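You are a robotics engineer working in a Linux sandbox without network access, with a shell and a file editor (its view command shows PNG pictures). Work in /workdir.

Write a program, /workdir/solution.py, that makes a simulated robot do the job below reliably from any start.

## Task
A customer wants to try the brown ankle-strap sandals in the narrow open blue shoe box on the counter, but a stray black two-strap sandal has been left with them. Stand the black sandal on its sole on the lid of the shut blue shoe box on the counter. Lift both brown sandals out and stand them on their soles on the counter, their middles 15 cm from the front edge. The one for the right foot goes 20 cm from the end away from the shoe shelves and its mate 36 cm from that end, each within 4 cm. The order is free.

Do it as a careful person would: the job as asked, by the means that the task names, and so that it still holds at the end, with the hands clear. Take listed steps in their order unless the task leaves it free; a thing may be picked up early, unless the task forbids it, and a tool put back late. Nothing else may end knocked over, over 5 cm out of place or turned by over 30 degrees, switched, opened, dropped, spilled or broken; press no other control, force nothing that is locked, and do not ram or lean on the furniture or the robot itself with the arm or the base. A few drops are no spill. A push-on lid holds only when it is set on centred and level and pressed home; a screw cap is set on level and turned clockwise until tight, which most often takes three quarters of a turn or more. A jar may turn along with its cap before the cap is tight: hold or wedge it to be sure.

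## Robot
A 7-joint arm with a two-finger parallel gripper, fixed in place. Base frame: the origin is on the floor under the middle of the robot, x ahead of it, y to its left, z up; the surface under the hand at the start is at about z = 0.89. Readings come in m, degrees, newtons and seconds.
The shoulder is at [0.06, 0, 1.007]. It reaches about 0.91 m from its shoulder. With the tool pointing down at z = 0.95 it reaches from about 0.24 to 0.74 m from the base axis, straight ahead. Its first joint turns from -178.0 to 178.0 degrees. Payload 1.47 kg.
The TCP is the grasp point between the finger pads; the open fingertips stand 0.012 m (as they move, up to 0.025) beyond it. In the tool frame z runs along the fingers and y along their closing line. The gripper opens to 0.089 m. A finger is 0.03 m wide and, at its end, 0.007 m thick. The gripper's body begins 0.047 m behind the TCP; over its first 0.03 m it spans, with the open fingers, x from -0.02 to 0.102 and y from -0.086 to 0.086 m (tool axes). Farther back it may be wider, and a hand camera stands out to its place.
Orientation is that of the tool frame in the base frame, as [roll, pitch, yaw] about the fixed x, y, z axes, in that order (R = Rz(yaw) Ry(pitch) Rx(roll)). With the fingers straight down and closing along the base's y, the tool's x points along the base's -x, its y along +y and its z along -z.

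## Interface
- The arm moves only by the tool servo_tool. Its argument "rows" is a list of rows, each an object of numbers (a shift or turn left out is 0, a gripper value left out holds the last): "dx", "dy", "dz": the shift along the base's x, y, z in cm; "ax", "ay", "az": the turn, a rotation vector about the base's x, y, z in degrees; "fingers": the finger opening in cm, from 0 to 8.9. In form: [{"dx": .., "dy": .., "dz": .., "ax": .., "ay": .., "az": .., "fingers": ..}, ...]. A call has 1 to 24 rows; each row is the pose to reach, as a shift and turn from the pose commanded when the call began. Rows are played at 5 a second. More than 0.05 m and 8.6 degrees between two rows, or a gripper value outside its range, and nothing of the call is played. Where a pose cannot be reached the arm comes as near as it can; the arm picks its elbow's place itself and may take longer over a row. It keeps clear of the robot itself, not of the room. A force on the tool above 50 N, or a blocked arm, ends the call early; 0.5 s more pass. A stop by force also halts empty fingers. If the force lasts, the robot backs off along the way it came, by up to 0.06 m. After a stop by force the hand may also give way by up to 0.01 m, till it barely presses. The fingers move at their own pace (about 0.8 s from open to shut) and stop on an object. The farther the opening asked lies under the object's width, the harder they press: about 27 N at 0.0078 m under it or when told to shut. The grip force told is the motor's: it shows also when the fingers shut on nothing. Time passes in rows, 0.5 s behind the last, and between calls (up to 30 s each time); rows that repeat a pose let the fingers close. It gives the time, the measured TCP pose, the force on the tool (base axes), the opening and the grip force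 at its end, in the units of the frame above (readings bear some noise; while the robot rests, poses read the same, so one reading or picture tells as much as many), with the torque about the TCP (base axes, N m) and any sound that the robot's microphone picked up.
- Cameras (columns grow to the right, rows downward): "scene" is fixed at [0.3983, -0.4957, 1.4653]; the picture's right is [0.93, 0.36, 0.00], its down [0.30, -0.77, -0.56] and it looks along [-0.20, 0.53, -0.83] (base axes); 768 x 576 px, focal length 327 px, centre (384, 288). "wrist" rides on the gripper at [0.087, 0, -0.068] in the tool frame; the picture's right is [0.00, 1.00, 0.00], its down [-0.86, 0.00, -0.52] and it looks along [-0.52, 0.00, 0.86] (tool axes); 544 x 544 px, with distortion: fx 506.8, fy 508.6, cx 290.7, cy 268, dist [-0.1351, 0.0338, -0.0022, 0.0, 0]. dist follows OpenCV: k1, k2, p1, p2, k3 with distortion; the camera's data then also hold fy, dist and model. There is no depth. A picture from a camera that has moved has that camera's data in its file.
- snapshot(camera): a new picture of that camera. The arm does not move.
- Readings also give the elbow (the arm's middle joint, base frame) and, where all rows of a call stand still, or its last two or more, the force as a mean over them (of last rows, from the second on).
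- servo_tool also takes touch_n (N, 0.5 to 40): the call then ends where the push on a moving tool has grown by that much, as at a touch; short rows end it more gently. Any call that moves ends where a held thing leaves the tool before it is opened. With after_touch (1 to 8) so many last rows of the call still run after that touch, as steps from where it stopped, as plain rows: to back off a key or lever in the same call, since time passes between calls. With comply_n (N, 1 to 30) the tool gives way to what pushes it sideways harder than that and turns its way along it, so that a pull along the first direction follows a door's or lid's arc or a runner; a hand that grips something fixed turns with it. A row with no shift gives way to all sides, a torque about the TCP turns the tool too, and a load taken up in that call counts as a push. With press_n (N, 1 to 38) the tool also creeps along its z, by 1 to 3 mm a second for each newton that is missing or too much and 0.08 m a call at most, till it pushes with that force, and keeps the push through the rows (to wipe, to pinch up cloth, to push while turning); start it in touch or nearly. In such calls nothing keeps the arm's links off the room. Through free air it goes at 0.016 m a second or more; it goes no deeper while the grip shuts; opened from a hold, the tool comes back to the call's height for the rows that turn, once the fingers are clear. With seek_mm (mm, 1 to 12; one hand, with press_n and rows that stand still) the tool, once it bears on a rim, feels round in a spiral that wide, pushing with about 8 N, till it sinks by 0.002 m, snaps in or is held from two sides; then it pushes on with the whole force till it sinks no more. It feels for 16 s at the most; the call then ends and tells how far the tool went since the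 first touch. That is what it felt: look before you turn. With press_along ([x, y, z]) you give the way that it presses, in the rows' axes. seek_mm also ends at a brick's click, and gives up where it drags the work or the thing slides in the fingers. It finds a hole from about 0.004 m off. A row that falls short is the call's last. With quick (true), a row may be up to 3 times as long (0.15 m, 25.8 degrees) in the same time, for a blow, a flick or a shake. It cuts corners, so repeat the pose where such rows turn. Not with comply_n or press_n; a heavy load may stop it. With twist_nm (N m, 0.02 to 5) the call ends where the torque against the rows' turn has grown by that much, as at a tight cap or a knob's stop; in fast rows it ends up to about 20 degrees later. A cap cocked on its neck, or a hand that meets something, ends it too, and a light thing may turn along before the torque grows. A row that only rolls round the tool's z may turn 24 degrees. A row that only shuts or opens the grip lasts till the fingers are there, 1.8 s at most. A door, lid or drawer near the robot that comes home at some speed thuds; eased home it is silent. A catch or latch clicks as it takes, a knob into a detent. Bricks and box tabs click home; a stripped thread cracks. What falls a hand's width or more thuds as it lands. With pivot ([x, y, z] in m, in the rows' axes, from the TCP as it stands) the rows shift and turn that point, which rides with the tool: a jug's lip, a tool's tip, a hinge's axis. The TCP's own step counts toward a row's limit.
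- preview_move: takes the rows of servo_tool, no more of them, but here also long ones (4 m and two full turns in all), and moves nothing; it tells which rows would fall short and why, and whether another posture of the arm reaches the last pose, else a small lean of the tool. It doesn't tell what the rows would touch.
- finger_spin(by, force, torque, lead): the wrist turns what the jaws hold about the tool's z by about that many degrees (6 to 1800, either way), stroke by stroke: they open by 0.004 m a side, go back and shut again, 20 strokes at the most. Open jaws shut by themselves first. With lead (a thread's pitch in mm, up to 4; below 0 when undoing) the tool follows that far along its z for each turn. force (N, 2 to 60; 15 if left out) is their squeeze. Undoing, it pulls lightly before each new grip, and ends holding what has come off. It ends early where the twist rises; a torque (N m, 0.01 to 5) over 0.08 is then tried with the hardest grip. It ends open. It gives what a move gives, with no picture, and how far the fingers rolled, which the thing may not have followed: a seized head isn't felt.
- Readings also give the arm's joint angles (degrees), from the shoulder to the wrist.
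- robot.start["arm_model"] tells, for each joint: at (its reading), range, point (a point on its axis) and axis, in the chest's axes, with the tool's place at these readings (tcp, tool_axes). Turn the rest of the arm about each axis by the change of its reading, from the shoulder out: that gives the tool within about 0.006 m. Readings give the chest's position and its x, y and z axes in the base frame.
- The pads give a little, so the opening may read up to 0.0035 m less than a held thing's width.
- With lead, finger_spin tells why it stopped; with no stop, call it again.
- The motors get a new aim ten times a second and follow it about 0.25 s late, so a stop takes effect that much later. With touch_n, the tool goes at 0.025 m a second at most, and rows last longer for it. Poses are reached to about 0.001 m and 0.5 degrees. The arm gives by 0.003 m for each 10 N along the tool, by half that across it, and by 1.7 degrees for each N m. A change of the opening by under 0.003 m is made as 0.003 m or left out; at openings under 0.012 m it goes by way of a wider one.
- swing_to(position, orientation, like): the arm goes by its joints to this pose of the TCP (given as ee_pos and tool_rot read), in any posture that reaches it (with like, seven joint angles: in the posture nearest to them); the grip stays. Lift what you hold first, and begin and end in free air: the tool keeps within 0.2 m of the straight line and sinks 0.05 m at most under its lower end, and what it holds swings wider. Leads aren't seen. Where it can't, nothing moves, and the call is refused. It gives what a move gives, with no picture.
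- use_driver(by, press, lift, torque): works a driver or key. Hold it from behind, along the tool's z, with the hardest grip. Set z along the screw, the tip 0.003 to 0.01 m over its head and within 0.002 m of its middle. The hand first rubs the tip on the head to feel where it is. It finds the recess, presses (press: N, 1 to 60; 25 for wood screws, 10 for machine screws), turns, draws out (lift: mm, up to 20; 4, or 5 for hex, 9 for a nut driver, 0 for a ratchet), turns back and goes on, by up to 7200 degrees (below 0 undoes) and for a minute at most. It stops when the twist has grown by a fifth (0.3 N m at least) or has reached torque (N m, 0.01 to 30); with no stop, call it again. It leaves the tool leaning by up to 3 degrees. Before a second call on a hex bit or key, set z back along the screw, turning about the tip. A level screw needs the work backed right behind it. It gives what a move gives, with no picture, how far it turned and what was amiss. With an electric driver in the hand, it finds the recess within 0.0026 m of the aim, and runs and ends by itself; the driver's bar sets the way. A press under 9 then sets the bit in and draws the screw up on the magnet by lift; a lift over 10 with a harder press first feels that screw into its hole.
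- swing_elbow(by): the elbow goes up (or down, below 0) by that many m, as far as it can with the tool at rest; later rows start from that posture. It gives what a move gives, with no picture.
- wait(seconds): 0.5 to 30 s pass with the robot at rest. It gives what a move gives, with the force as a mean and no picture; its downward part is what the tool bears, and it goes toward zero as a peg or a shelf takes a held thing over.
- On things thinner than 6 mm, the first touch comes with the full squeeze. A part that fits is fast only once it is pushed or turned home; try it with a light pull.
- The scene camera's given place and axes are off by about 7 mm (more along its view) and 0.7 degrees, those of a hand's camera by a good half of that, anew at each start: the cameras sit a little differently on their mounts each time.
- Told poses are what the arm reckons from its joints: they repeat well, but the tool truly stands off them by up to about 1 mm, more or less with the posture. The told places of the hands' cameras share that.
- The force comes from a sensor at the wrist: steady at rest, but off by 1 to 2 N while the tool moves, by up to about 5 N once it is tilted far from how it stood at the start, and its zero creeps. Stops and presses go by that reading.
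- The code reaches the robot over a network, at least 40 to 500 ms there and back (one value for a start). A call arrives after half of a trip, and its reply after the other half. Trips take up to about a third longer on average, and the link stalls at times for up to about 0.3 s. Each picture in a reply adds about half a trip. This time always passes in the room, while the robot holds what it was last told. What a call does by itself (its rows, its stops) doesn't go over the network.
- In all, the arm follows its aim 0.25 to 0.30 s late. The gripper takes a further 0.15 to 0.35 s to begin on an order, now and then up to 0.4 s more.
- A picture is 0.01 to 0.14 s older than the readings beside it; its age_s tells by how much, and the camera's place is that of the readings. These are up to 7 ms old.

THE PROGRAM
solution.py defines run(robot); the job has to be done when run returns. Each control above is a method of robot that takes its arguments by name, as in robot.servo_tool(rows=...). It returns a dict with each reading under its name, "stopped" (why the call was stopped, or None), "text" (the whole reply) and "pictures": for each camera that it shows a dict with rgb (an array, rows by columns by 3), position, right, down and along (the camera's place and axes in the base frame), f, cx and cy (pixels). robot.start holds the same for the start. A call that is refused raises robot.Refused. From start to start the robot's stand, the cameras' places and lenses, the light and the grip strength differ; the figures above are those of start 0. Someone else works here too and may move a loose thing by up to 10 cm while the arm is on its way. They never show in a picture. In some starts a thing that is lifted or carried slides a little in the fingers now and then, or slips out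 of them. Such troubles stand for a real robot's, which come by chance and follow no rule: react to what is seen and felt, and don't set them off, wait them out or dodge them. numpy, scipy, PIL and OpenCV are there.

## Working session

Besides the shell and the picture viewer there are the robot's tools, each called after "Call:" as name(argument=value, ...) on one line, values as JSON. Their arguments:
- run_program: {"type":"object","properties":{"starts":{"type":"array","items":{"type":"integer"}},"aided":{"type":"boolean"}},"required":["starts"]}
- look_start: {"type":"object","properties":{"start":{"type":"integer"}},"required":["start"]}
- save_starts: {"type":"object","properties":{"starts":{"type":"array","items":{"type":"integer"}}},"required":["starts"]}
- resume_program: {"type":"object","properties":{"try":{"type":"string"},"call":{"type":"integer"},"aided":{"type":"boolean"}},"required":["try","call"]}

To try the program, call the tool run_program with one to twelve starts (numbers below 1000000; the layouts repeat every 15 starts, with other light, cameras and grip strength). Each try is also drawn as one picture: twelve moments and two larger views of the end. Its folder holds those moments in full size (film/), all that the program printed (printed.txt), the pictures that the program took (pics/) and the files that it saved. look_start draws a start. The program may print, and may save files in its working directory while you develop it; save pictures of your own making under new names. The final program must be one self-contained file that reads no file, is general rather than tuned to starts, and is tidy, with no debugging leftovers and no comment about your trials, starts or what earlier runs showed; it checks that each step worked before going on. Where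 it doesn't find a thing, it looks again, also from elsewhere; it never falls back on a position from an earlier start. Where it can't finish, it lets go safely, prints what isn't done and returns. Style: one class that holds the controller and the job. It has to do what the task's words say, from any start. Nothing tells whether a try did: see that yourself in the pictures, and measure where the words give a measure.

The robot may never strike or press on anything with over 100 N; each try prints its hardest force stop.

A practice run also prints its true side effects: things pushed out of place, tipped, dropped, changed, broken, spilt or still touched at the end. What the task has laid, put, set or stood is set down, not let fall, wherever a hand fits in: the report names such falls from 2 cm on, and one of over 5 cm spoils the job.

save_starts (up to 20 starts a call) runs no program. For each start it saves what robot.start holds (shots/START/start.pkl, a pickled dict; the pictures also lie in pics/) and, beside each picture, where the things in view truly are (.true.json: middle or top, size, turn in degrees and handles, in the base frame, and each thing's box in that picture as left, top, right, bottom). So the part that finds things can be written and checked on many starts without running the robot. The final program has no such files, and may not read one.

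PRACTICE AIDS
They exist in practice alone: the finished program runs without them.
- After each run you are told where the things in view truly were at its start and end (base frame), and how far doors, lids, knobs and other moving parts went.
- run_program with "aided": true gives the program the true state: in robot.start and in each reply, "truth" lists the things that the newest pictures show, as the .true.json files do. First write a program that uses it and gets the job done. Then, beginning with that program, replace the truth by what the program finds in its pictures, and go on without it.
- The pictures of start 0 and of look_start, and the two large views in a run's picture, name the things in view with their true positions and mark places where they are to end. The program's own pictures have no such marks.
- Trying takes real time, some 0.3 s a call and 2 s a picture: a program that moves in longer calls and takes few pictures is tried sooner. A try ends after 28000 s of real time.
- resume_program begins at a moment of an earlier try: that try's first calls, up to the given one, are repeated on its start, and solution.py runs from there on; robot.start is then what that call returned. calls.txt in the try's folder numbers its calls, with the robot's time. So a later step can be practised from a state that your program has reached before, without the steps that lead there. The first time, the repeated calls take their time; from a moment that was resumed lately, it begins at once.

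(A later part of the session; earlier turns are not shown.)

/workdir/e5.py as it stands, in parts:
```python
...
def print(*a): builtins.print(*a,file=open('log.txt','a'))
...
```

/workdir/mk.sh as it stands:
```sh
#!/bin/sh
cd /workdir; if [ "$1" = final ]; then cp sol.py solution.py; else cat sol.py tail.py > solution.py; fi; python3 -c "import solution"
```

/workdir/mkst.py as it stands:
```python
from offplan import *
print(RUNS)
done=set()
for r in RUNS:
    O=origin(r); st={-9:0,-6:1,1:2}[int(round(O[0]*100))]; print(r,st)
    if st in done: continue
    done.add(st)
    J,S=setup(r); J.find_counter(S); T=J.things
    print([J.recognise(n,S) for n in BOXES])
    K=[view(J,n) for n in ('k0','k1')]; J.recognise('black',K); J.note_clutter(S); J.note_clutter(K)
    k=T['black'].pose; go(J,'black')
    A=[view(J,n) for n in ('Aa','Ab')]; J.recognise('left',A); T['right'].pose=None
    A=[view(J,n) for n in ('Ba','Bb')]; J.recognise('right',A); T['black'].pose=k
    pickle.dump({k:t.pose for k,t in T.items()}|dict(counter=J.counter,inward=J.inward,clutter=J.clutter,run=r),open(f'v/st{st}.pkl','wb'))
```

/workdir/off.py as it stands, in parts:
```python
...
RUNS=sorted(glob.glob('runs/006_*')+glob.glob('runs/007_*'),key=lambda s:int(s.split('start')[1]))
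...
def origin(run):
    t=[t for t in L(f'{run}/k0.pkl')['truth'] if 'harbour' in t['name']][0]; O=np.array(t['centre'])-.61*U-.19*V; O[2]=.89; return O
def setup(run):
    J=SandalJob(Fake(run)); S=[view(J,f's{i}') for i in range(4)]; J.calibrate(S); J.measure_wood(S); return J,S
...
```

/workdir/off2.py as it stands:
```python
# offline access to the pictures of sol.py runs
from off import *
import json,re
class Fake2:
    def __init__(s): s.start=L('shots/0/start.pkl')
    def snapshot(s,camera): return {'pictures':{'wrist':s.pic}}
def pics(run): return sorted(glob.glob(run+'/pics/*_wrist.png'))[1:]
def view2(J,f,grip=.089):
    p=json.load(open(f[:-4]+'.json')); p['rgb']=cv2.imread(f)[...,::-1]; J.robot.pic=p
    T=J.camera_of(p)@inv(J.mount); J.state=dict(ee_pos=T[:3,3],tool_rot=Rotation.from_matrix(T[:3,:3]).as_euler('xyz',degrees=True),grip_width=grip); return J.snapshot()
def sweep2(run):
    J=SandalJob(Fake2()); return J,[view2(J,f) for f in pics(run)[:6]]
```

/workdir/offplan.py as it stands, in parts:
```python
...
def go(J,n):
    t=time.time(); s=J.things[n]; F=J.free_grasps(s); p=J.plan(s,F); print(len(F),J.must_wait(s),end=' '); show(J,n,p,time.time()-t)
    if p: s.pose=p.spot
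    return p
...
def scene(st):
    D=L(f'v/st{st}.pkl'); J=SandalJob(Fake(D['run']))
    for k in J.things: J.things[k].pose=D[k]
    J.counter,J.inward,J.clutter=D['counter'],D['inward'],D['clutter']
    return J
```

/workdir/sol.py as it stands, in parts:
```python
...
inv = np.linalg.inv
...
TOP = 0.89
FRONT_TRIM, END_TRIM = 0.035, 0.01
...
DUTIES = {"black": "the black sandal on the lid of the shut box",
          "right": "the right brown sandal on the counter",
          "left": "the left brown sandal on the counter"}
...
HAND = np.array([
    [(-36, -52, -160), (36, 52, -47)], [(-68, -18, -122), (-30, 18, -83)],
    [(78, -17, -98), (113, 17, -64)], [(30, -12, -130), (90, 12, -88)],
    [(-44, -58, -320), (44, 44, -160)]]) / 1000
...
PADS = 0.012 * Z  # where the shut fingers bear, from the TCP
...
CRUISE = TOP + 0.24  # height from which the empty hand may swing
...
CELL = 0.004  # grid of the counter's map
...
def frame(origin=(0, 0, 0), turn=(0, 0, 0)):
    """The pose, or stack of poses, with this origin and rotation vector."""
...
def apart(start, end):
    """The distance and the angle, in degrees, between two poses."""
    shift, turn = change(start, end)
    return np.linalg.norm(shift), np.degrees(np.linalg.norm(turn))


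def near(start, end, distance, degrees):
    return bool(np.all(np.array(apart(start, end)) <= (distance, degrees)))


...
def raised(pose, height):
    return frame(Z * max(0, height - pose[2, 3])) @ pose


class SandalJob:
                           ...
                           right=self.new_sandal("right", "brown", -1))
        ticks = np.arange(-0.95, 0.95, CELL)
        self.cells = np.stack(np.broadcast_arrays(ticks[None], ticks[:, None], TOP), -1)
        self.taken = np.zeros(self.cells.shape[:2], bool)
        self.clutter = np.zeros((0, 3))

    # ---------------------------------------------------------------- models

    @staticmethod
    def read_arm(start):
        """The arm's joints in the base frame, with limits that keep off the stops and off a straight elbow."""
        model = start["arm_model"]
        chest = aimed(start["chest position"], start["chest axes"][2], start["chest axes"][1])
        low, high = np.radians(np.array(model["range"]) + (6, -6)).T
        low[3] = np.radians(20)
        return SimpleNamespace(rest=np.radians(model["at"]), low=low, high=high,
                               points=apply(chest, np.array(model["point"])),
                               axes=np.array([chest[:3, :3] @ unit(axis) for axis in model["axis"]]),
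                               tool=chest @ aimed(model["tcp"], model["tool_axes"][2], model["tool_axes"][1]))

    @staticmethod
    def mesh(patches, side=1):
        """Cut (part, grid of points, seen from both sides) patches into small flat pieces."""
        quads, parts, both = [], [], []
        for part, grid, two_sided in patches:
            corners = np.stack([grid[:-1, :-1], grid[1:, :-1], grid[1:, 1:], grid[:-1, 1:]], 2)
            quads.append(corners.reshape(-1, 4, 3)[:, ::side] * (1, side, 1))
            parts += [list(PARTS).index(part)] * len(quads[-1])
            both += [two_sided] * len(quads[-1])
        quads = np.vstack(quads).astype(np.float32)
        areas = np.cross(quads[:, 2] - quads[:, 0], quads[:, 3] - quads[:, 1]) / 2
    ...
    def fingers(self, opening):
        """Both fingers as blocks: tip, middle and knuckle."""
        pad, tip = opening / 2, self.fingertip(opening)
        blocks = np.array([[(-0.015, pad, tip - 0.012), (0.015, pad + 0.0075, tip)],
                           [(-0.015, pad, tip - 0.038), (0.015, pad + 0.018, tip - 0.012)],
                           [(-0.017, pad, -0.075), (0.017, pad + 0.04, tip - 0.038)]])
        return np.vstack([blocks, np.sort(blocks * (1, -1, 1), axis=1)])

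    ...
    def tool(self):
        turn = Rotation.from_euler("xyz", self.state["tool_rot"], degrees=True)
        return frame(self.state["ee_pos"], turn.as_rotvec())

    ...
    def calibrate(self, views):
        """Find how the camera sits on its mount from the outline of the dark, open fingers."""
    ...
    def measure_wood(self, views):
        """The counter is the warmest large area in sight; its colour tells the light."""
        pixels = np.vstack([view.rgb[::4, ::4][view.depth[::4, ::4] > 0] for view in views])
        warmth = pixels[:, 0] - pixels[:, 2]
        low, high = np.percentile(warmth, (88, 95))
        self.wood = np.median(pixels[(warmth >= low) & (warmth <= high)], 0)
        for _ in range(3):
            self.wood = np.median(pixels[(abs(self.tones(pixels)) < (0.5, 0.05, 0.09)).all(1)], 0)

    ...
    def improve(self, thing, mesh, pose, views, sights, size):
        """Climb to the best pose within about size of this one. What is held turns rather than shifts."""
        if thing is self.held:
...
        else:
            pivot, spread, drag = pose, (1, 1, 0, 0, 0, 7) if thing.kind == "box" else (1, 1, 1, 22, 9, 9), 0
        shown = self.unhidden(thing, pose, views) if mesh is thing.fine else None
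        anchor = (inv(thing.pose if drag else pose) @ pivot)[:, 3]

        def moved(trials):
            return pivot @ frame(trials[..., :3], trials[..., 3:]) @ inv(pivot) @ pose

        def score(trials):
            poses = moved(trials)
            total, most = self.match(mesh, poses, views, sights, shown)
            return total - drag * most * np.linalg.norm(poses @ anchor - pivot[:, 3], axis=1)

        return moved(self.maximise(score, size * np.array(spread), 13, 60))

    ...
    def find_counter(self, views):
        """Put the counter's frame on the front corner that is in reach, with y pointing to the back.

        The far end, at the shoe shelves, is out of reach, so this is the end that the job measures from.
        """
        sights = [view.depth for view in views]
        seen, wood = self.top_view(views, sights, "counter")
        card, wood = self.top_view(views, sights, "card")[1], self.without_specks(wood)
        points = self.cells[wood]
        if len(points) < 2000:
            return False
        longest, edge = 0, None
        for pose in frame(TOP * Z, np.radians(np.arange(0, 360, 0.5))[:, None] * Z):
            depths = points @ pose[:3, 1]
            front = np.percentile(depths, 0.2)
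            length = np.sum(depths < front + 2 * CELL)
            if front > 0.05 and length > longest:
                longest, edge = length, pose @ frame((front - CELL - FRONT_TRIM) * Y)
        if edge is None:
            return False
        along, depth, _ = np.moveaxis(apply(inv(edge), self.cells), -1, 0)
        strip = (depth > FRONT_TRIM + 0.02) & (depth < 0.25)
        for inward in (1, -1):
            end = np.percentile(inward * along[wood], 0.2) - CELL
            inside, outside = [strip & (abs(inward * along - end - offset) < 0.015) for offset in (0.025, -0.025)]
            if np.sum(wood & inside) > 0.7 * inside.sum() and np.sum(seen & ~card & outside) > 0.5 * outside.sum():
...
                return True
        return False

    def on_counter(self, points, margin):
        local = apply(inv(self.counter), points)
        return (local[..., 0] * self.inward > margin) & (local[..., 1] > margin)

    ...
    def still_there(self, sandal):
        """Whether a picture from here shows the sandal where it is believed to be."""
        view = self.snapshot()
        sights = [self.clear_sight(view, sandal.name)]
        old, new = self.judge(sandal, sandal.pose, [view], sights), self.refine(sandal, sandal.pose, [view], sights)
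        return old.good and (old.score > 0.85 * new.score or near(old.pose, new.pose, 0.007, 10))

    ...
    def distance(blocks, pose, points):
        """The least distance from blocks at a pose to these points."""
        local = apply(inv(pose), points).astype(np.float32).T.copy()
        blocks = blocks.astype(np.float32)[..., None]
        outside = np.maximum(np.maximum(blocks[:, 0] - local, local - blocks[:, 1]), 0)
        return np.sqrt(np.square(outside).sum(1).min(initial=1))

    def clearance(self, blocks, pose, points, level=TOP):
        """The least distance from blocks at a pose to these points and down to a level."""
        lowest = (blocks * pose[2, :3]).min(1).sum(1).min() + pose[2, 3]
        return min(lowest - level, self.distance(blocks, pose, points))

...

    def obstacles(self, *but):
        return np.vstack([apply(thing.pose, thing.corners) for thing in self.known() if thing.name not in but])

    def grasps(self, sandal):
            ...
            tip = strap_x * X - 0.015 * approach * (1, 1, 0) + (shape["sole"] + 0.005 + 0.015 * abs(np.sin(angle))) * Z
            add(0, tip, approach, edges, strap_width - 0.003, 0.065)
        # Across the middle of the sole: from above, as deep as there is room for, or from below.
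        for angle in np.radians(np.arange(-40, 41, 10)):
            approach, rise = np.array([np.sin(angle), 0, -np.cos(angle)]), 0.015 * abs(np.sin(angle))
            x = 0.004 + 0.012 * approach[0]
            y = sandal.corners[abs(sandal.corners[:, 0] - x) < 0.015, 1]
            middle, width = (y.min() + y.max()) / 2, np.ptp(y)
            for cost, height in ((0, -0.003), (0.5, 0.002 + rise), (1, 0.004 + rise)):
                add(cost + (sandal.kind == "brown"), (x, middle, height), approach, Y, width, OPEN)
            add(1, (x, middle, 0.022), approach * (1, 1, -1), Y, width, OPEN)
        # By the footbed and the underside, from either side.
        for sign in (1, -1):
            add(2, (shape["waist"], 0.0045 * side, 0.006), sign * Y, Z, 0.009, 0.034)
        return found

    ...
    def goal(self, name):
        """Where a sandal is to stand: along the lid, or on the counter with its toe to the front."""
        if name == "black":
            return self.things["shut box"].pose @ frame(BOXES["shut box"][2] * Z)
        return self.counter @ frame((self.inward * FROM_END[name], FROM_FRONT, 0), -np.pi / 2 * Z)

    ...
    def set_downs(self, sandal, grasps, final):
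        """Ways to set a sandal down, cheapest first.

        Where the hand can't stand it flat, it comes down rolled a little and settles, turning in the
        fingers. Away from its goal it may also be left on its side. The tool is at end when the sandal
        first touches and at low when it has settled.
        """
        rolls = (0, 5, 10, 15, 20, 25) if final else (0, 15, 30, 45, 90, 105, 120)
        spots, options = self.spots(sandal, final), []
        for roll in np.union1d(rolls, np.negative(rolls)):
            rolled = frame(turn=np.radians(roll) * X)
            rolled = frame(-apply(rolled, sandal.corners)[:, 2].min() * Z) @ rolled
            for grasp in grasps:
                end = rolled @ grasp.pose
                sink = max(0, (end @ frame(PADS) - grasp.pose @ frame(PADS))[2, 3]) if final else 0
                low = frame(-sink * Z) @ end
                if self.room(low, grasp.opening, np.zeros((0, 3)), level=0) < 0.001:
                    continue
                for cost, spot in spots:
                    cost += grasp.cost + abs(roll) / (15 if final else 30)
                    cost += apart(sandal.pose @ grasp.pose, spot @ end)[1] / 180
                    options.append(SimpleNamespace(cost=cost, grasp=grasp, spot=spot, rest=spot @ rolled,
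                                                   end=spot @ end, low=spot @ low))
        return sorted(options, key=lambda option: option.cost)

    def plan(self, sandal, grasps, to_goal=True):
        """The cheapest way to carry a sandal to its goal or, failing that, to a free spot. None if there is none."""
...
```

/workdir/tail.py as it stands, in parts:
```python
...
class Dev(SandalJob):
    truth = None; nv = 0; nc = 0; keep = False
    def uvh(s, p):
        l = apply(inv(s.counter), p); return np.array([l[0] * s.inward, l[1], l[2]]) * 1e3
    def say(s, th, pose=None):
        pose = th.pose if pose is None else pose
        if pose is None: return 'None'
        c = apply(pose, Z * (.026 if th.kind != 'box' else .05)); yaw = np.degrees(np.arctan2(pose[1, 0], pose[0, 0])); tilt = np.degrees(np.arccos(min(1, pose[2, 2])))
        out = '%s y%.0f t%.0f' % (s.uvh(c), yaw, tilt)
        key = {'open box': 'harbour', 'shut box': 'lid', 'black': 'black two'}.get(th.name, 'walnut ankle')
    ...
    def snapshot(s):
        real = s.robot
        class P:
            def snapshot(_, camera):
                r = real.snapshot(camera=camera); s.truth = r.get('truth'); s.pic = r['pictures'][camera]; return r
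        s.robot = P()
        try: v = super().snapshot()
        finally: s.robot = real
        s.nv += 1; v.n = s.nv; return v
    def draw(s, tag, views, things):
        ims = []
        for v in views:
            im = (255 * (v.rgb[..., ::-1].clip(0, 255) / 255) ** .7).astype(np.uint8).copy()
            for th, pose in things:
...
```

```bash
cd /workdir; export OMP_NUM_THREADS=1 OPENBLAS_NUM_THREADS=1; python3 - <<'EOF'
s=open('sol.py').read()
def rep(a,b):
    global s
    assert a in s,a
    s=s.replace(a,b)
def section(a,b,new):
    global s
    i=s.index(a); j=s.index(b,i); s=s[:i]+new+s[j:]
rep('< (0.5, 0.05, 0.09))','< (0.25, 0.03, 0.06))')
rep('near(old.pose, new.pose, 0.007, 10)','near(old.pose, new.pose, 0.009, 12)')
section('    def clearance(','    def obstacles(','''    @staticmethod
    def lowest(blocks, pose):
        """The height of the lowest corner of blocks at a pose."""
        return (blocks * pose[2, :3]).min(1).sum(1).min() + pose[2, 3]

    def clearance(self, blocks, pose, points):
        """The least distance from blocks at a pose to these points and to the counter."""
        return min(self.lowest(blocks, pose) - TOP, self.distance(blocks, pose, points))

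    def room(self, pose, opening, points):
        """How much more room than it needs the hand has at a pose."""
        return min(self.clearance(self.fingers(opening), pose, points) - 0.0015,
                   self.clearance(HAND, pose, points) - 0.005)

''')
section('            for grasp in grasps:\n                end = rolled @ grasp.pose','        return sorted(options','''            for grasp in grasps:
                end = rolled @ grasp.pose
                sink = max(0, (end @ frame(PADS) - grasp.pose @ frame(PADS))[2, 3]) if final else 0
                gap = max(0, sink - self.lowest(self.fingers(grasp.width), end))
                low = frame((gap - sink) * Z) @ end
                if gap > 0.014 or self.lowest(HAND, low) < 0.006:
                    continue
                end = raised(end, low[2, 3])
                for cost, spot in spots:
                    cost += grasp.cost + 50 * gap + abs(roll) / (15 if final else 30)
                    cost += apart(sandal.pose @ grasp.pose, spot @ end)[1] / 180
                    options.append(SimpleNamespace(cost=cost, grasp=grasp, spot=spot, end=spot @ end,
                                                   low=spot @ low, rest=spot @ end @ inv(grasp.pose)))
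''')
rep('''        first touches and at low when it has settled.
''','''        first touches and at low when it has settled, or when fingertips that stand out below it touch.
''')
rep('((0, -0.003), (0.5, 0.002 + rise), (1, 0.004 + rise))','((0, -0.002), (0.7, 0.002 + rise), (1.2, 0.004 + rise))')
rep('''            pivot, spread, drag = self.tool @ frame(PADS), (0.7, 0.3, 0.7, 3, 25, 3), 5''','''            pivot, spread, drag = self.tool @ frame(PADS), (0.7, 0.3, 0.7, 3, 25, 3), 5''')
open('sol.py','w').write(s)
t=open('tail.py').read()
t=t.replace("        s.nv += 1; v.n = s.nv; return v\n","""        s.nv += 1; v.n = s.nv
        if s.keep and s.truth and v.tool[2, 3] < CRUISE - .015:
            pickle.dump(dict(rgb=v.rgb.round().astype(np.uint8), mask=v.depth > 0, camera=v.camera, tool=v.tool, truth=s.truth, wood=s.wood, held=s.held and s.held.name, w=s.state['grip_width']), open('n%02d.pkl' % s.nv, 'wb'))
        return v
""").replace("keep = False","keep = True")
open('tail.py','w').write(t)
EOF
python3 mkst.py > /dev/null; cat > t.py <<'EOF'
from offplan import *
for st in range(3):
    J=scene(st); print('stand',st)
    for n in DUTIES: go(J,n)
EOF
python3 t.py; ./mk.sh dev
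```

```text
stand 0
49 False black cost 0.00 w 0.060 zS [ 0.  0. -1.] xW [ 0.71  0.7  -0.01] zW [ 0.   -0.02 -1.  ] room 10.3 rest [-0.  0.  2.] yaw 0 tilt 0 q [-29.   1.  -1.  89.  -1.  89. -75.] sink 0 tip -2 h [145, 144, 144, 144, 143, 143, 142, 142] t 1.3
8 False right cost 0.12 w 0.033 zS [ 0.09  0.95 -0.31] xW [-0.72 -0.63 -0.29] zW [ 0.08  0.34 -0.94] room 4.9 rest [0. 0. 7.] yaw 0 tilt 10 q [-33.   1.  -7.  89.  18.  98.  98.] sink 11 tip 28 h [209, 209, 209, 214, 178, 130, 130, 127, 102, 95, 92, 92, 92] t 0.2
8 False left cost 0.12 w 0.033 zS [ 0.09 -0.95 -0.31] xW [ 0.64  0.71 -0.28] zW [-0.35 -0.06 -0.94] room 4.9 rest [ 6.  0. 14.] yaw 0 tilt 20 q [-25.  11.   2.  75. -12. 111. -72.] sink 21 tip 28 h [212, 213, 207, 197, 170, 114, 114, 113, 104] t 0.2
stand 1
50 False black cost 0.00 w 0.060 zS [ 0.  0. -1.] xW [ 0.71  0.7  -0.01] zW [-0.01 -0.01 -1.  ] room 10.3 rest [-0. -0.  2.] yaw 0 tilt 0 q [-32.  14.  -0.  73.  -0.  94. -77.] sink 0 tip -2 h [144, 144, 144, 143, 143, 143, 142, 142] t 0.9
9 False right cost 0.12 w 0.033 zS [ 0.09  0.95 -0.31] xW [-0.72 -0.64 -0.28] zW [ 0.06  0.35 -0.94] room 4.9 rest [0. 0. 7.] yaw 0 tilt 10 q [-35.  15.  -7.  72.  20. 104.  98.] sink 11 tip 28 h [212, 212, 212, 215, 180, 133, 133, 129, 103, 97, 90, 90, 90] t 0.2
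6 False left cost 0.12 w 0.033 zS [ 0.09 -0.95 -0.31] xW [ 0.64  0.71 -0.28] zW [-0.34 -0.06 -0.94] room 4.9 rest [ 6. -0. 14.] yaw 0 tilt 20 q [-26.  23.   1.  59. -13. 115. -75.] sink 21 tip 28 h [211, 213, 204, 190, 115, 115, 115, 104] t 0.2
stand 2
40 False black cost 0.06 w 0.060 zS [-0.34  0.   -0.94] xW [0.66 0.67 0.34] zW [ 0.28  0.21 -0.94] room 8.7 rest [ 0. -0.  7.] yaw 180 tilt 0 q [-37.  17.  -4.  71.  21.  87. -87.] sink 0 tip -2 h [144, 145, 146, 144, 144, 143, 143, 143, 142] t 1.9
8 True right cost 0.10 w 0.033 zS [ 0.08  0.91 -0.41] xW [0.7  0.59 0.4 ] zW [ 0.17  0.41 -0.9 ] room 5.2 rest [  0. 680.  11.] yaw 0 tilt 15 q [-36.  24.  -5.  62.  27. 103. -80.] sink 0 tip 27 h [207, 207, 207, 213, 182, 127, 127, 123, 113, 89, 80] t 0.3
7 True left cost 0.12 w 0.033 zS [ 0.09 -0.95 -0.31] xW [ 0.64  0.71 -0.28] zW [-0.34 -0.06 -0.94] room 4.9 rest [  0. 360.  11.] yaw 0 tilt 15 q [-22.  32.   1.  45. -13. 120. -73.] sink 0 tip 28 h [211, 214, 214, 206, 190, 160, 90] t 0.5
```

```bash
cd /workdir; export OMP_NUM_THREADS=1 OPENBLAS_NUM_THREADS=1; cat > t.py <<'EOF'
from off2 import *
np.set_printoptions(precision=1)
OS=np.array([(-0.0917,-0.544,.89),(-0.0557,-0.58,.89),(0.0143,-0.58,.89)])
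def rep(r,J,S,O):
    ok=J.find_counter(S)
    if not ok: print(r,'FAIL'); return
    g=[J.goal(n)[:3,3]-O for n in ('right','left')]
    print(r,J.inward,np.array([g[0]@U-.2,g[0]@V-.15,g[1]@U-.36,g[1]@V-.15])*1e3,J.wood)
for r in RUNS:
    J,S=setup(r); rep(r,J,S,origin(r))
for r in sorted(glob.glob('runs/008_*')+glob.glob('runs/010_*')):
    J,S=sweep2(r); J.calibrate(S); J.measure_wood(S); rep(r,J,S,OS[int(r.split('start')[1])%3])
EOF
python3 t.py
```

```text
runs/006_start1 -1 [ 6.3 -1.7  6.3 -1.7] [166.  135.4  91.8]
runs/006_start2 1 [772.  -1. 452.  -1.] [213.7 171.  122.9]
runs/006_start3 -1 [ 3.7 -1.6  3.7 -3. ] [208.4 167.6 112.6]
runs/006_start4 -1 [ 3.8 -1.1  3.8 -2.5] [170.9 132.   89.5]
runs/006_start5 -1 [-3.5 -0.2 -3.5  1.2] [157.8 134.6  96.2]
runs/006_start6 -1 [ 3.6  1.1  3.6 -0.3] [174.8 139.8  94.2]
runs/007_start7 -1 [ 3.4 -1.7  3.4 -1.7] [198.9 161.4 112.5]
runs/007_start8 -1 [ 4.2 -1.   4.2 -1. ] [190.7 158.8 107.2]
runs/007_start9 -1 [ 0.7  1.1  0.7 -0.3] [186.4 147.9 103.3]
runs/007_start10 -1 [ 3.  -0.3  3.  -1.7] [170.9 130.   85.3]
runs/007_start11 -1 [ 4.2 -1.   4.2 -1. ] [185.9 143.2  89.9]
runs/007_start12 -1 [ 0.6 -1.7  0.6 -1.7] [176.8 136.2  90.4]
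runs/007_start13 -1 [ 2.9  1.2  2.9 -0.2] [209.7 170.6 120.6]
runs/007_start14 -1 [ 5.5 -0.8  5.5 -2.2] [175.1 137.6  89.4]
runs/007_start15 -1 [2.7 0.4 2.7 0.4] [183.5 148.3 108.4]
runs/007_start16 -1 [0.6 1.1 0.6 1.1] [172.1 136.8  94.9]
runs/008_start0 -1 [ 5.6 -2.4  5.6 -2.4] [197.3 149.6  95.9]
runs/008_start1 -1 [ 5.6 -2.4  5.6 -2.4] [177.8 146.5 100.2]
runs/008_start2 -1 [ 5.6 -0.8  5.6 -2.2] [217.7 174.2 125.5]
runs/010_start17 -1 [ 0.  -0.9  0.  -2.3] [197.1 158.5 112.7]
runs/010_start18 -1 [ 2.8 -2.4  2.8 -2.4] [179.9 139.1  95.8]
runs/010_start19 -1 [2.8 0.4 2.8 0.4] [154.2 124.7  90.3]
runs/010_start20 -1 [3.  1.9 3.  0.5] [167.3 141.   99.1]
runs/010_start21 -1 [2.8 0.4 2.8 0.4] [205.7 171.7 127.4]
runs/010_start22 -1 [ 2.6  0.9  2.6 -0.5] [186.1 147.9 100.5]
```

```bash
cd /workdir; export OMP_NUM_THREADS=1 OPENBLAS_NUM_THREADS=1; python3 - <<'EOF'
s=open('sol.py').read()
def section(a,b,new):
    global s
    i=s.index(a); j=s.index(b,i); s=s[:i]+new+s[j:]
section('        for inward in (1, -1):\n            end = np.percentile','    def on_counter','''        end, inward = max((np.percentile(inward * along[wood], 0.2) - CELL, inward) for inward in (1, -1))
        inside, outside = [strip & (abs(inward * along - end - offset) < 0.015) for offset in (0.025, -0.025)]
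        if end < -0.7 or np.mean(wood[inside]) < 0.7 or np.mean((seen & ~card)[outside]) < 0.5:
            return False
        self.counter, self.inward = edge @ frame(inward * (end - END_TRIM) * X), inward
        return True

''')
open('sol.py','w').write(s)
EOF
python3 t.py | cut -c1-50; python3 mkst.py > /dev/null; cat > t2.py <<'EOF'
from offplan import *
for st in (2,):
    J=scene(st); print('stand',st)
    for n in DUTIES: go(J,n)
EOF
python3 t2.py; ./mk.sh dev
```

```text
runs/006_start1 -1 [ 6.3 -1.7  6.3 -1.7] [166.  13
runs/006_start2 -1 [ 7. -1.  7. -1.] [213.7 171.  
runs/006_start3 -1 [ 3.7 -1.6  3.7 -3. ] [208.4 16
runs/006_start4 -1 [ 3.8 -1.1  3.8 -2.5] [170.9 13
runs/006_start5 -1 [-3.5 -0.2 -3.5  1.2] [157.8 13
runs/006_start6 -1 [ 3.6  1.1  3.6 -0.3] [174.8 13
runs/007_start7 -1 [ 3.4 -1.7  3.4 -1.7] [198.9 16
runs/007_start8 -1 [ 4.2 -1.   4.2 -1. ] [190.7 15
runs/007_start9 -1 [ 0.7  1.1  0.7 -0.3] [186.4 14
runs/007_start10 -1 [ 3.  -0.3  3.  -1.7] [170.9 1
runs/007_start11 -1 [ 4.2 -1.   4.2 -1. ] [185.9 1
runs/007_start12 -1 [ 0.6 -1.7  0.6 -1.7] [176.8 1
runs/007_start13 -1 [ 2.9  1.2  2.9 -0.2] [209.7 1
runs/007_start14 -1 [ 5.5 -0.8  5.5 -2.2] [175.1 1
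runs/007_start15 -1 [2.7 0.4 2.7 0.4] [183.5 148.3
runs/007_start16 -1 [0.6 1.1 0.6 1.1] [172.1 136.8
runs/008_start0 -1 [ 5.6 -2.4  5.6 -2.4] [197.3 14
runs/008_start1 -1 [ 5.6 -2.4  5.6 -2.4] [177.8 14
runs/008_start2 -1 [ 5.6 -0.8  5.6 -2.2] [217.7 17
runs/010_start17 -1 [ 0.  -0.9  0.  -2.3] [197.1 1
runs/010_start18 -1 [ 2.8 -2.4  2.8 -2.4] [179.9 1
runs/010_start19 -1 [2.8 0.4 2.8 0.4] [154.2 124.7
runs/010_start20 -1 [3.  1.9 3.  0.5] [167.3 141. 
runs/010_start21 -1 [2.8 0.4 2.8 0.4] [205.7 171.7
runs/010_start22 -1 [ 2.6  0.9  2.6 -0.5] [186.1 1
stand 2
40 False black cost 0.06 w 0.060 zS [-0.34  0.   -0.94] xW [0.66 0.67 0.34] zW [ 0.28  0.21 -0.94] room 8.7 rest [ 0. -0.  7.] yaw 180 tilt 0 q [-37.  17.  -4.  71.  21.  87. -87.] sink 0 tip -2 h [144, 145, 146, 144, 144, 143, 143, 143, 142] t 2.3
8 False right cost 0.12 w 0.033 zS [ 0.09  0.95 -0.31] xW [-0.72 -0.63 -0.3 ] zW [ 0.09  0.34 -0.93] room 4.9 rest [0. 0. 7.] yaw 0 tilt 10 q [-33.  27.  -6.  55.  22. 106. 103.] sink 11 tip 28 h [208, 208, 208, 214, 180, 131, 131, 127, 103, 96, 90, 90, 90] t 0.2
7 False left cost 0.12 w 0.033 zS [ 0.09 -0.95 -0.31] xW [ 0.64  0.71 -0.28] zW [-0.34 -0.06 -0.94] room 4.9 rest [ 6.  0. 14.] yaw 0 tilt 20 q [-22.  32.   1.  45. -13. 120. -73.] sink 21 tip 28 h [211, 213, 205, 190, 115, 115, 115, 104] t 0.5
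```

Call:
run_program(starts=[17,23,24,25,26,27], aided=true)

```text
start 17: the program ran to its end; ended at 210 s after 113 calls; force stops 0; side effects: none; picture: runs/011_start17/film.png
truly, at the start (base frame, m): black two-strap sandal middle [0.58, -0.283, 1.016], turned -135.0 degrees; 168 by 300 mm shoe box lid middle [0.75, -0.113, 0.974], turned -135.0 degrees; walnut ankle-strap sandal middle [0.551, -0.313, 0.931], turned 135.0 degrees; walnut ankle-strap sandal middle [0.61, -0.254, 0.931], turned 135.0 degrees; old sale sticker middle [0.649, -0.06, 0.988], turned -125.0 degrees; harbour sandal box middle [0.58, -0.283, 0.94], turned -135.0 degrees
truly, at the end (base frame, m): black two-strap sandal middle [0.752, -0.116, 1.014], turned 140.0 degrees; 168 by 300 mm shoe box lid middle [0.75, -0.113, 0.974], turned -135.0 degrees; walnut ankle-strap sandal middle [0.382, -0.424, 0.916], turned 132.0 degrees; walnut ankle-strap sandal middle [0.256, -0.547, 0.916], turned 134.0 degrees; crepe suede brush middle [0.527, -0.534, 0.905], turned -51.0 degrees; new hold card middle [0.47, -0.626, 0.89], turned -131.0 degrees; foam applicator middle [0.591, -0.47, 0.903]; harbour sandal box middle [0.577, -0.285, 0.94], turned -136.0 degrees; dust cloth middle [0.325, -0.742, 0.893], its own corners [[0.317, -0.657, 0.891], [0.313, -0.66, 0.893], [0.315, -0.663, 0.894], [0.321, -0.662, 0.896]], 27% lying open; top care unit drawer middle [0.411, -0.51, 0.761], slid to 0.0 (shut 0.0, open 0.465); VOID stamp middle [0.658, -0.587, 0.929], turned -130.0 degrees; parcel scale tare button middle [0.433, -0.821, 0.954], slid to -0.0 (shut 0.0, open 0.002)
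truly, parts that move: print key slides from 0 (shut) to 3 (open) mm: -0 at the start, -0 to -0 on the way, -0 at the end; top care unit drawer slides from 0 (shut) to 465 (open) mm: 0 at the start, 0 to 0 on the way, 0 at the end; markdown dial turns from -45 (shut) to 45 (open) degrees: -45 at the start, -45 to -45 on the way, -45 at the end; clear key slides from 0 (shut) to 3 (open) mm: -0 at the start, -0 to -0 on the way, -0 at the end; printer lid turns from 0 (shut) to 100 (open) degrees: -0 at the start, -0 to -0 on the way, -0 at the end; scanner trigger slides from 0 (shut) to 5 (open) mm: -0 at the start, -0 to -0 on the way, -0 at the end; printer power switch turns from -12 (shut) to 12 (open) degrees: 12 at the start, 12 to 12 on the way, 12 at the end; parcel scale tare button slides from 0 (shut) to 2 (open) mm: -0 at the start, -0 to -0 on the way, -0 at the end
Done: the black sandal on the lid of the shut box
Done: the right brown sandal on the counter
Done: the left brown sandal on the counter

start 23: the program ran to its end; ended at 185 s after 119 calls; force stops 0; side effects: none; picture: runs/011_start23/film.png
truly, at the start (base frame, m): black two-strap sandal middle [0.58, -0.283, 1.016], turned -135.0 degrees; 168 by 300 mm shoe box lid middle [0.75, -0.113, 0.974], turned -135.0 degrees; walnut ankle-strap sandal middle [0.551, -0.313, 0.931], turned 135.0 degrees; stock counter top [1.004, -0.141, 0.89], turned -135.0 degrees; walnut ankle-strap sandal middle [0.61, -0.254, 0.931], turned 135.0 degrees
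truly, at the end (base frame, m): black two-strap sandal middle [0.753, -0.114, 1.014], turned 136.0 degrees; 168 by 300 mm shoe box lid middle [0.75, -0.113, 0.974], turned -135.0 degrees; walnut ankle-strap sandal middle [0.382, -0.427, 0.916], turned 132.0 degrees; stock counter top [1.004, -0.141, 0.89], turned -135.0 degrees; walnut ankle-strap sandal middle [0.264, -0.542, 0.916], turned 135.0 degrees; crepe suede brush middle [0.527, -0.534, 0.905], turned -51.0 degrees; new hold card middle [0.47, -0.626, 0.89], turned -131.0 degrees; foam applicator middle [0.59, -0.47, 0.903]; harbour sandal box middle [0.581, -0.284, 0.94], turned -135.0 degrees; dust cloth middle [0.325, -0.742, 0.893], its own corners [[0.317, -0.657, 0.891], [0.313, -0.661, 0.893], [0.315, -0.663, 0.894], [0.321, -0.662, 0.896]], 27% lying open; VOID stamp middle [0.658, -0.587, 0.929], turned -130.0 degrees
truly, parts that move: print key slides from 0 (shut) to 3 (open) mm: -0 at the start, -0 to -0 on the way, -0 at the end; printer power switch turns from -12 (shut) to 12 (open) degrees: 12 at the start, 12 to 12 on the way, 12 at the end; markdown dial turns from -45 (shut) to 45 (open) degrees: -45 at the start, -45 to -45 on the way, -45 at the end; clear key slides from 0 (shut) to 3 (open) mm: -0 at the start, -0 to -0 on the way, -0 at the end
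Done: the black sandal on the lid of the shut box
Done: the right brown sandal on the counter
Done: the left brown sandal on the counter

start 24: the program ran to its end; ended at 202 s after 130 calls; force stops 0; side effects: none; picture: runs/011_start24/film.png
truly, at the start (base frame, m): black two-strap sandal middle [0.474, -0.247, 1.016], turned -135.0 degrees; 168 by 300 mm shoe box lid middle [0.643, -0.078, 0.974], turned -135.0 degrees; walnut ankle-strap sandal middle [0.445, -0.277, 0.931], turned 135.0 degrees; stock counter top [0.898, -0.106, 0.89], turned -135.0 degrees; walnut ankle-strap sandal middle [0.504, -0.219, 0.931], turned 135.0 degrees; harbour sandal box middle [0.474, -0.247, 0.94], turned -135.0 degrees; old sale sticker middle [0.543, -0.025, 0.988], turned -125.0 degrees; foam applicator middle [0.484, -0.435, 0.903]; crepe suede brush middle [0.421, -0.498, 0.905], turned -51.0 degrees
truly, at the end (base frame, m): black two-strap sandal middle [0.642, -0.074, 1.014], turned 141.0 degrees; 168 by 300 mm shoe box lid middle [0.644, -0.078, 0.974], turned -135.0 degrees; walnut ankle-strap sandal middle [0.269, -0.395, 0.916], turned 135.0 degrees; stock counter top [0.898, -0.106, 0.89], turned -135.0 degrees; walnut ankle-strap sandal middle [0.151, -0.516, 0.916], turned 134.0 degrees; crepe suede brush middle [0.421, -0.498, 0.905], turned -51.0 degrees; new hold card middle [0.364, -0.59, 0.89], turned -131.0 degrees; foam applicator middle [0.484, -0.435, 0.903]; harbour sandal box middle [0.47, -0.252, 0.94], turned -136.0 degrees; dust cloth middle [0.219, -0.707, 0.893], its own corners [[0.211, -0.622, 0.891], [0.207, -0.625, 0.893], [0.209, -0.627, 0.894], [0.215, -0.626, 0.896]], 27% lying open; VOID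 stamp middle [0.552, -0.551, 0.929], turned -130.0 degrees
truly, parts that move: printer power switch turns from -12 (shut) to 12 (open) degrees: 12 at the start, 12 to 12 on the way, 12 at the end; print key slides from 0 (shut) to 3 (open) mm: -0 at the start, -0 to -0 on the way, -0 at the end; markdown dial turns from -45 (shut) to 45 (open) degrees: -45 at the start, -45 to -45 on the way, -45 at the end; clear key slides from 0 (shut) to 3 (open) mm: -0 at the start, -0 to -0 on the way, -0 at the end; scanner trigger slides from 0 (shut) to 5 (open) mm: -0 at the start, -0 to -0 on the way, -0 at the end
Done: the black sandal on the lid of the shut box
Done: the right brown sandal on the counter
Done: the left brown sandal on the counter

start 25: the program ran to its end; ended at 178 s after 113 calls; force stops 0; side effects: none; picture: runs/011_start25/film.png
truly, at the start (base frame, m): black two-strap sandal middle [0.51, -0.283, 1.016], turned -135.0 degrees; 168 by 300 mm shoe box lid middle [0.679, -0.113, 0.974], turned -135.0 degrees; walnut ankle-strap sandal middle [0.48, -0.313, 0.931], turned 135.0 degrees; walnut ankle-strap sandal middle [0.539, -0.254, 0.931], turned 135.0 degrees; old sale sticker middle [0.578, -0.06, 0.988], turned -125.0 degrees; harbour sandal box middle [0.509, -0.283, 0.94], turned -135.0 degrees; fern sandal box middle [0.679, -0.113, 0.938], turned -135.0 degrees; foam applicator middle [0.52, -0.47, 0.903]; crepe suede brush middle [0.456, -0.534, 0.905], turned -51.0 degrees
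truly, at the end (base frame, m): black two-strap sandal middle [0.681, -0.114, 1.014], turned 137.0 degrees; 168 by 300 mm shoe box lid middle [0.679, -0.113, 0.974], turned -135.0 degrees; walnut ankle-strap sandal middle [0.31, -0.419, 0.916], turned 134.0 degrees; walnut ankle-strap sandal middle [0.191, -0.544, 0.916], turned 134.0 degrees; crepe suede brush middle [0.456, -0.534, 0.905], turned -51.0 degrees; new hold card middle [0.4, -0.626, 0.89], turned -131.0 degrees; foam applicator middle [0.52, -0.47, 0.903]; harbour sandal box middle [0.51, -0.283, 0.94], turned -135.0 degrees; dust cloth middle [0.255, -0.742, 0.893], its own corners [[0.247, -0.657, 0.891], [0.242, -0.66, 0.893], [0.244, -0.663, 0.894], [0.25, -0.662, 0.896]], 27% lying open
truly, parts that move: scanner trigger slides from 0 (shut) to 5 (open) mm: -0 at the start, -0 to -0 on the way, -0 at the end; printer power switch turns from -12 (shut) to 12 (open) degrees: 12 at the start, 12 to 12 on the way, 12 at the end; print key slides from 0 (shut) to 3 (open) mm: -0 at the start, -0 to -0 on the way, -0 at the end
Done: the black sandal on the lid of the shut box
Done: the right brown sandal on the counter
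Done: the left brown sandal on the counter

start 26: the program ran to its end; ended at 181 s after 116 calls; force stops 0; side effects: none; picture: runs/011_start26/film.png
truly, at the start (base frame, m): black two-strap sandal middle [0.58, -0.283, 1.016], turned -135.0 degrees; 168 by 300 mm shoe box lid middle [0.75, -0.113, 0.974], turned -135.0 degrees; walnut ankle-strap sandal middle [0.551, -0.313, 0.931], turned 135.0 degrees; stock counter top [1.004, -0.141, 0.89], turned -135.0 degrees; walnut ankle-strap sandal middle [0.61, -0.254, 0.931], turned 135.0 degrees; harbour sandal box middle [0.58, -0.283, 0.94], turned -135.0 degrees; old sale sticker middle [0.649, -0.06, 0.988], turned -125.0 degrees; foam applicator middle [0.59, -0.47, 0.903]; crepe suede brush middle [0.527, -0.534, 0.905], turned -51.0 degrees
truly, at the end (base frame, m): black two-strap sandal middle [0.749, -0.106, 1.014], turned 139.0 degrees; 168 by 300 mm shoe box lid middle [0.75, -0.113, 0.974], turned -135.0 degrees; walnut ankle-strap sandal middle [0.382, -0.418, 0.916], turned 135.0 degrees; stock counter top [1.004, -0.141, 0.89], turned -135.0 degrees; walnut ankle-strap sandal middle [0.261, -0.545, 0.916], turned 135.0 degrees; crepe suede brush middle [0.528, -0.534, 0.905], turned -51.0 degrees; new hold card middle [0.47, -0.626, 0.89], turned -131.0 degrees; foam applicator middle [0.59, -0.47, 0.903]; harbour sandal box middle [0.581, -0.282, 0.94], turned -135.0 degrees; dust cloth middle [0.325, -0.742, 0.893], its own corners [[0.317, -0.657, 0.891], [0.313, -0.661, 0.893], [0.315, -0.663, 0.894], [0.321, -0.662, 0.896]], 27% lying open; VOID stamp middle [0.658, -0.587, 0.929], turned -130.0 degrees; parcel scale tare button middle [0.432, -0.821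, 0.954], slid to -0.0 (shut 0.0, open 0.002)
truly, parts that move: top care unit drawer slides from 0 (shut) to 465 (open) mm: 0 at the start, 0 to 0 on the way, 0 at the end; printer power switch turns from -12 (shut) to 12 (open) degrees: 12 at the start, 12 to 12 on the way, 12 at the end; print key slides from 0 (shut) to 3 (open) mm: -0 at the start, -0 to -0 on the way, -0 at the end; markdown dial turns from -45 (shut) to 45 (open) degrees: -45 at the start, -45 to -45 on the way, -45 at the end; clear key slides from 0 (shut) to 3 (open) mm: -0 at the start, -0 to -0 on the way, -0 at the end; parcel scale tare button slides from 0 (shut) to 2 (open) mm: -0 at the start, -0 to -0 on the way, -0 at the end
Done: the black sandal on the lid of the shut box
Done: the right brown sandal on the counter
Done: the left brown sandal on the counter

start 27: the program ran to its end; ended at 203 s after 130 calls; force stops 0; side effects: none; picture: runs/011_start27/film.png
truly, at the start (base frame, m): black two-strap sandal middle [0.51, -0.283, 1.016], turned -135.0 degrees; 168 by 300 mm shoe box lid middle [0.679, -0.113, 0.974], turned -135.0 degrees; walnut ankle-strap sandal middle [0.48, -0.313, 0.931], turned 135.0 degrees; stock counter top [0.933, -0.141, 0.89], turned -135.0 degrees; walnut ankle-strap sandal middle [0.539, -0.254, 0.931], turned 135.0 degrees; old sale sticker middle [0.578, -0.06, 0.988], turned -125.0 degrees; harbour sandal box middle [0.509, -0.283, 0.94], turned -135.0 degrees; fern sandal box middle [0.679, -0.113, 0.938], turned -135.0 degrees
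truly, at the end (base frame, m): black two-strap sandal middle [0.681, -0.111, 1.014], turned 136.0 degrees; 168 by 300 mm shoe box lid middle [0.679, -0.113, 0.974], turned -135.0 degrees; walnut ankle-strap sandal middle [0.311, -0.418, 0.916], turned 136.0 degrees; stock counter top [0.933, -0.141, 0.89], turned -135.0 degrees; walnut ankle-strap sandal middle [0.188, -0.544, 0.916], turned 134.0 degrees; crepe suede brush middle [0.456, -0.534, 0.905], turned -51.0 degrees; new hold card middle [0.4, -0.626, 0.89], turned -131.0 degrees; foam applicator middle [0.52, -0.47, 0.903]; harbour sandal box middle [0.509, -0.283, 0.94], turned -135.0 degrees; dust cloth middle [0.255, -0.742, 0.893], its own corners [[0.247, -0.657, 0.891], [0.242, -0.66, 0.893], [0.244, -0.663, 0.894], [0.25, -0.662, 0.896]], 27% lying open
truly, parts that move: top care unit drawer slides from 0 (shut) to 465 (open) mm: 0 at the start, 0 to 0 on the way, 0 at the end
Done: the black sandal on the lid of the shut box
Done: the right brown sandal on the counter
Done: the left brown sandal on the counter
```

```bash
cd /workdir; for s in 24 27; do echo == $s; grep -v "rec \|LOCATE\|no view\|there True\|counter" runs/011_start$s/log.txt | sed 's/stopped in row/r/; s/the force on the tool changed by as much as was asked; the commanded po//' | cut -c1-170; done; grep -h "there False\|NO PLAN\|LET GO\|LOST\|SWING\|rec.*False" runs/011_*/log.txt | cut -c1-120
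```

```text
== 24
  plan 50 cost 0.00 w60 z [  0.   0. -10.] x [-10.   0.   0.] rest [848.7 190.9 126. ] y135 t0  h [144, 144, 142] 0.5s
  fingers 0 0.0609 26.7 [-1.2, 0.9, 2.7]
  watch w60.9 q 0.49 0.64 SLID [1.  9.1] old  [-1.6 -0.7  2.  -0.1  1. ] new [612.3 190.7 148.7] y-136 t10 ERR [ 2.2 -0.3  0.7 -1.3  9.5]
  plan 1 cost 0.00 w60 z [-1.6  0.1 -9.9] x [-9.9 -0.2  1.6] rest [848.7 190.9 128.3] y135 t0  h [160, 154, 145] 0.0s
  watch w58.8 q 0.38 0.60 SLID [5.3 6.1] old  [-2.2  7.4  3.2 -6.4 -7.7] new [852.2 188.8 148.9] y139 t4 ERR [ 1.7  4.9  2.9 -2.3 -3.8]
  lid True 0.93 74
  stop r 7: s short [16.   0.3] F [-0.3, -0.3, -0.1] []
  watch w58.5 q 0.40 0.61 SLID [9.  5.8] old  [ 2.   2.5  5.1 -2.3  3.4] new [851.9 182.8 125.7] y140 t10 ERR [ 0.7 -3.3  1.7 -1.3  9.1]
  plan 8 cost 0.11 w33 z [ 0.9  9.5 -3.1] x [0.3 3.1 9.5] rest [195.5 150.   32.7] y135 t10  h [209, 214, 130, 95, 73] 0.1s
  fingers 0 0.032 24.4 [-0.7, 0.1, -0.3]
  watch w31.6 q 0.75 0.76  [0.4 2.5] old  [-0.5 -1.1 -0.   0.2  1.6] new [649.6 190.7 167.1] y135 t86 ERR [-0.8 -1.   1.1  0.  -0.8]
  plan 1 cost 0.11 w33 z [ 0.9  9.5 -3.1] x [0.3 3.1 9.5] rest [195.5 150.   32.7] y135 t10  h [209, 214, 134, 100, 80] 0.1s
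  watch w31.6 q 0.76 0.85 SLID [5.4 4.7] old  [ 3.4 -1.6 -0.2  0.5  4. ] new [194.9 152.7  61.4] y135 t5 ERR [ 1.3  0.6  2.4 -0.2 -0.5]
  stop r 10:  short [17.9  0.4] F [0.5, 0.4, 0.1] []
  watch w31.6 q 0.81 0.83  [4.4 5.9] old  [1.9 1.2 1.3 0.3 5.1] new [192.5 152.6  27.9] y134 t1 ERR [ 0.3  0.4  1.9 -0.3  1. ]
  fingers 0.065 0.0653 0.0 [0.4, -0.1, -0.5]
  plan 6 cost 0.12 w33 z [ 0.9 -9.5 -3.1] x [ 0.3 -3.1  9.5] rest [368.9 150.   38.5] y135 t20  h [209, 189, 114] 0.1s
  fingers 0 0.0323 27.2 [0.1, 0.4, -0.4]
  watch w32.3 q 0.59 0.80 SLID [13.2  7.7] old  [ 0.1  5.4 15.7  3.5  5.4] new [571.5 187.9 156.8] y137 t82 ERR [ 4.5  1.8  6.8  5.8 -1.5]
  plan 1 cost 0.12 w33 z [ 0.5 -9.1 -4.1] x [-0.3 -4.2  9.1] rest [366.7 150.   35.7] y135 t15  h [222, 209, 113, 104] 0.1s
  stop r 12: the held thing left the tool; the commanded pose is now the measured on short [104.4  27.8] F [0.0, 0.0, -0.6] []
  LOST 0.0
  plan 56 cost 0.00 w33 z [  0.   0. -10.] x [-0.9 10.   0. ] rest [360. 150.  26.] y135 t0  h [149] 1.5s
  fingers 0 0.0313 28.4 [0.1, -2.4, 1.6]
  watch w31.3 q 0.53 0.62 SLID [5.9 4.4] old  [-2.4 -0.2  0.4 -0.4  1. ] new [436.2  97.4 132.6] y160 t3 ERR [-0.6  0.4 -4.4 -1.3  3.3]
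  plan 1 cost 0.00 w33 z [ -0.1   0.7 -10. ] x [-1.   9.9  0.7] rest [360. 150.  26.] y135 t0  h [158, 86] 0.1s
  watch w31.3 q 0.62 0.63  [1.2 1.2] old  [-1.2  0.5 -4.8 -0.7 -2.6] new [360.5 149.9  69.5] y136 t0 ERR [-0.6 -0.1 -5.5  0.3 -2.6]
  stop r 11:  short [13.   0.3] F [0.2, 0.0, -2.2] []
  watch w31.3 q 0.60 0.63  [0.5 0.9] old  [-1.3  0.1 -4.  -1.3 -2.9] new [360.2 149.9  23.8] y135 t1 ERR [-1.  -0.1 -4.2 -0.6 -2.4]
  fingers 0.065 0.0653 0.0 [0.2, -0.1, -0.8]
END t 201.5 real 229 cpu 33 pics 54
== 27
  plan 49 cost 0.00 w60 z [  0.   0. -10.] x [-10.   0.   0.] rest [847.4 194.8 126. ] y135 t0  h [145, 145, 142] 1.3s
  fingers 0 0.0612 25.5 [-1.9, 0.6, 3.2]
  watch w61.2 q 0.53 0.69 SLID [3.4 2.7] old  [ 1.2 -1.4  3.5 -0.4  1.5] new [605.3 194.4 148.8] y-136 t3 ERR [-0.1  0.4  1.8 -0.9  2.8]
  plan 1 cost 0.00 w60 z [ -0.4   0.1 -10. ] x [-10.   -0.1   0.4] rest [847.4 194.8 125.3] y135 t0  h [149, 147, 144] 0.1s
  watch w61.2 q 0.49 0.65 SLID [5.  2.5] old  [-0.5 -0.9  1.3 -1.2 -2.8] new [850.4 194.9 146.3] y134 t2 ERR [ 3.2 -1.2 -1.7 -1.5 -0.7]
  lid True 0.93 70
  stop r 7: s short [16.1  0.2] F [-0.3, -0.1, 0.4] []
  watch w61.2 q 0.55 0.63 SLID [0.8 3.8] old  [ 3.  -2.4 -0.6 -1.3  1.3] new [850.7 195.9 122.7] y135 t6 ERR [ 2.7 -0.9 -1.3 -1.5  5.1]
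  plan 8 cost 0.12 w33 z [ 0.9  9.5 -3.1] x [0.3 3.1 9.5] rest [195.5 150.   32.7] y136 t10  h [210, 215, 132, 95, 73] 0.1s
  fingers 0 0.0329 27.9 [-0.5, -0.4, 0.3]
  watch w31.5 q 0.77 0.82  [5.5 5.6] old  [ 4.1 -0.5  2.3  1.5  4.7] new [646.2 196.7 168.9] y134 t83 ERR [ 0.5  3.1  4.9 -0.1 -0.9]
  plan 1 cost 0.12 w33 z [ 0.9  9.5 -3.1] x [0.3 3.1 9.5] rest [195.5 150.   32.7] y136 t10  h [210, 210, 135, 104, 80] 0.0s
  stop r 15: the held thing left the tool; the commanded pose is now the measured on short [0.7 0.2] F [-1.4, -0.6, 1.3] []
  LOST 0.0
  plan 56 cost 0.00 w33 z [  0.   0. -10.] x [ 0.9 10.   0. ] rest [200. 150.  26.] y136 t0  h [63] 1.4s
  fingers 0 0.0315 27.5 [0.2, -0.5, 0.5]
  watch w31.5 q 0.57 0.67 SLID [5.3 7.4] old  [ 2.5 -0.6  0.7 -0.5  0.9] new [231.6 151.9  48. ] y137 t8 ERR [ 3.4  0.8 -2.  -1.   8.2]
  plan 1 cost 0.00 w33 z [ 0.2  1.3 -9.9] x [0.8 9.9 1.3] rest [200. 150.  26.] y136 t0  h [73] 0.0s
  watch w31.5 q 0.65 0.72 SLID [2.5 2.3] old  [  3.1   0.4  -4.2  -0.2 -11.8] new [200.5 150.9  74.1] y136 t2 ERR [ 4.1  0.7 -1.9 -0.1 -9.5]
  stop r 11:  short [19.1  0.2] F [-0.1, 0.3, -1.2] []
  watch w31.5 q 0.69 0.71  [1.4 3. ] old  [ 3.1  0.9 -1.6 -0.6 -8.6] new [200.3 150.4  33. ] y136 t5 ERR [ 3.2  0.9 -1.  -0.4 -5.7]
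  fingers 0.065 0.0649 0.2 [-0.4, -0.1, 0.3]
  plan 8 cost 0.11 w33 z [ 0.9 -9.5 -3.1] x [ 0.3 -3.1  9.5] rest [368.9 150.   38.5] y136 t20  h [210, 189, 114] 0.1s
  fingers 0 0.0324 26.0 [-0.3, 0.0, 0.8]
  watch w32.0 q 0.69 0.79 SLID [3.2 2.3] old  [ 2.1 -0.4  1.6 -0.6  1.2] new [567.4 195.2 166.7] y136 t89 ERR [3.  1.6 2.7 0.8 2. ]
  plan 1 cost 0.11 w33 z [ 1.2 -9.5 -2.9] x [ 0.1 -2.9  9.6] rest [371.  150.   40.9] y136 t25  h [209, 196, 115] 0.1s
  watch w32.0 q 0.82 0.83  [0.7 1. ] old  [-1.5  0.8  4.2 -1.   2.2] new [370.4 150.8  85.5] y135 t24 ERR [-1.3  0.6  4.5 -1.2  1.2]
  stop r 11:  short [40.9  0.1] F [0.5, -0.4, -2.6] []
  watch w32.0 q 0.74 0.83 SLID [6.3 7.2] old  [-3.9  2.5  3.4 -1.5  8.9] new [372.9 148.8  42. ] y137 t18 ERR [-1.   0.7  4.  -0.5  2. ]
  fingers 0.065 0.0649 0.0 [0.6, -0.3, -1.3]
END t 202.8 real 232 cpu 34 pics 54
  LOST 0.0
  LOST 0.0
```

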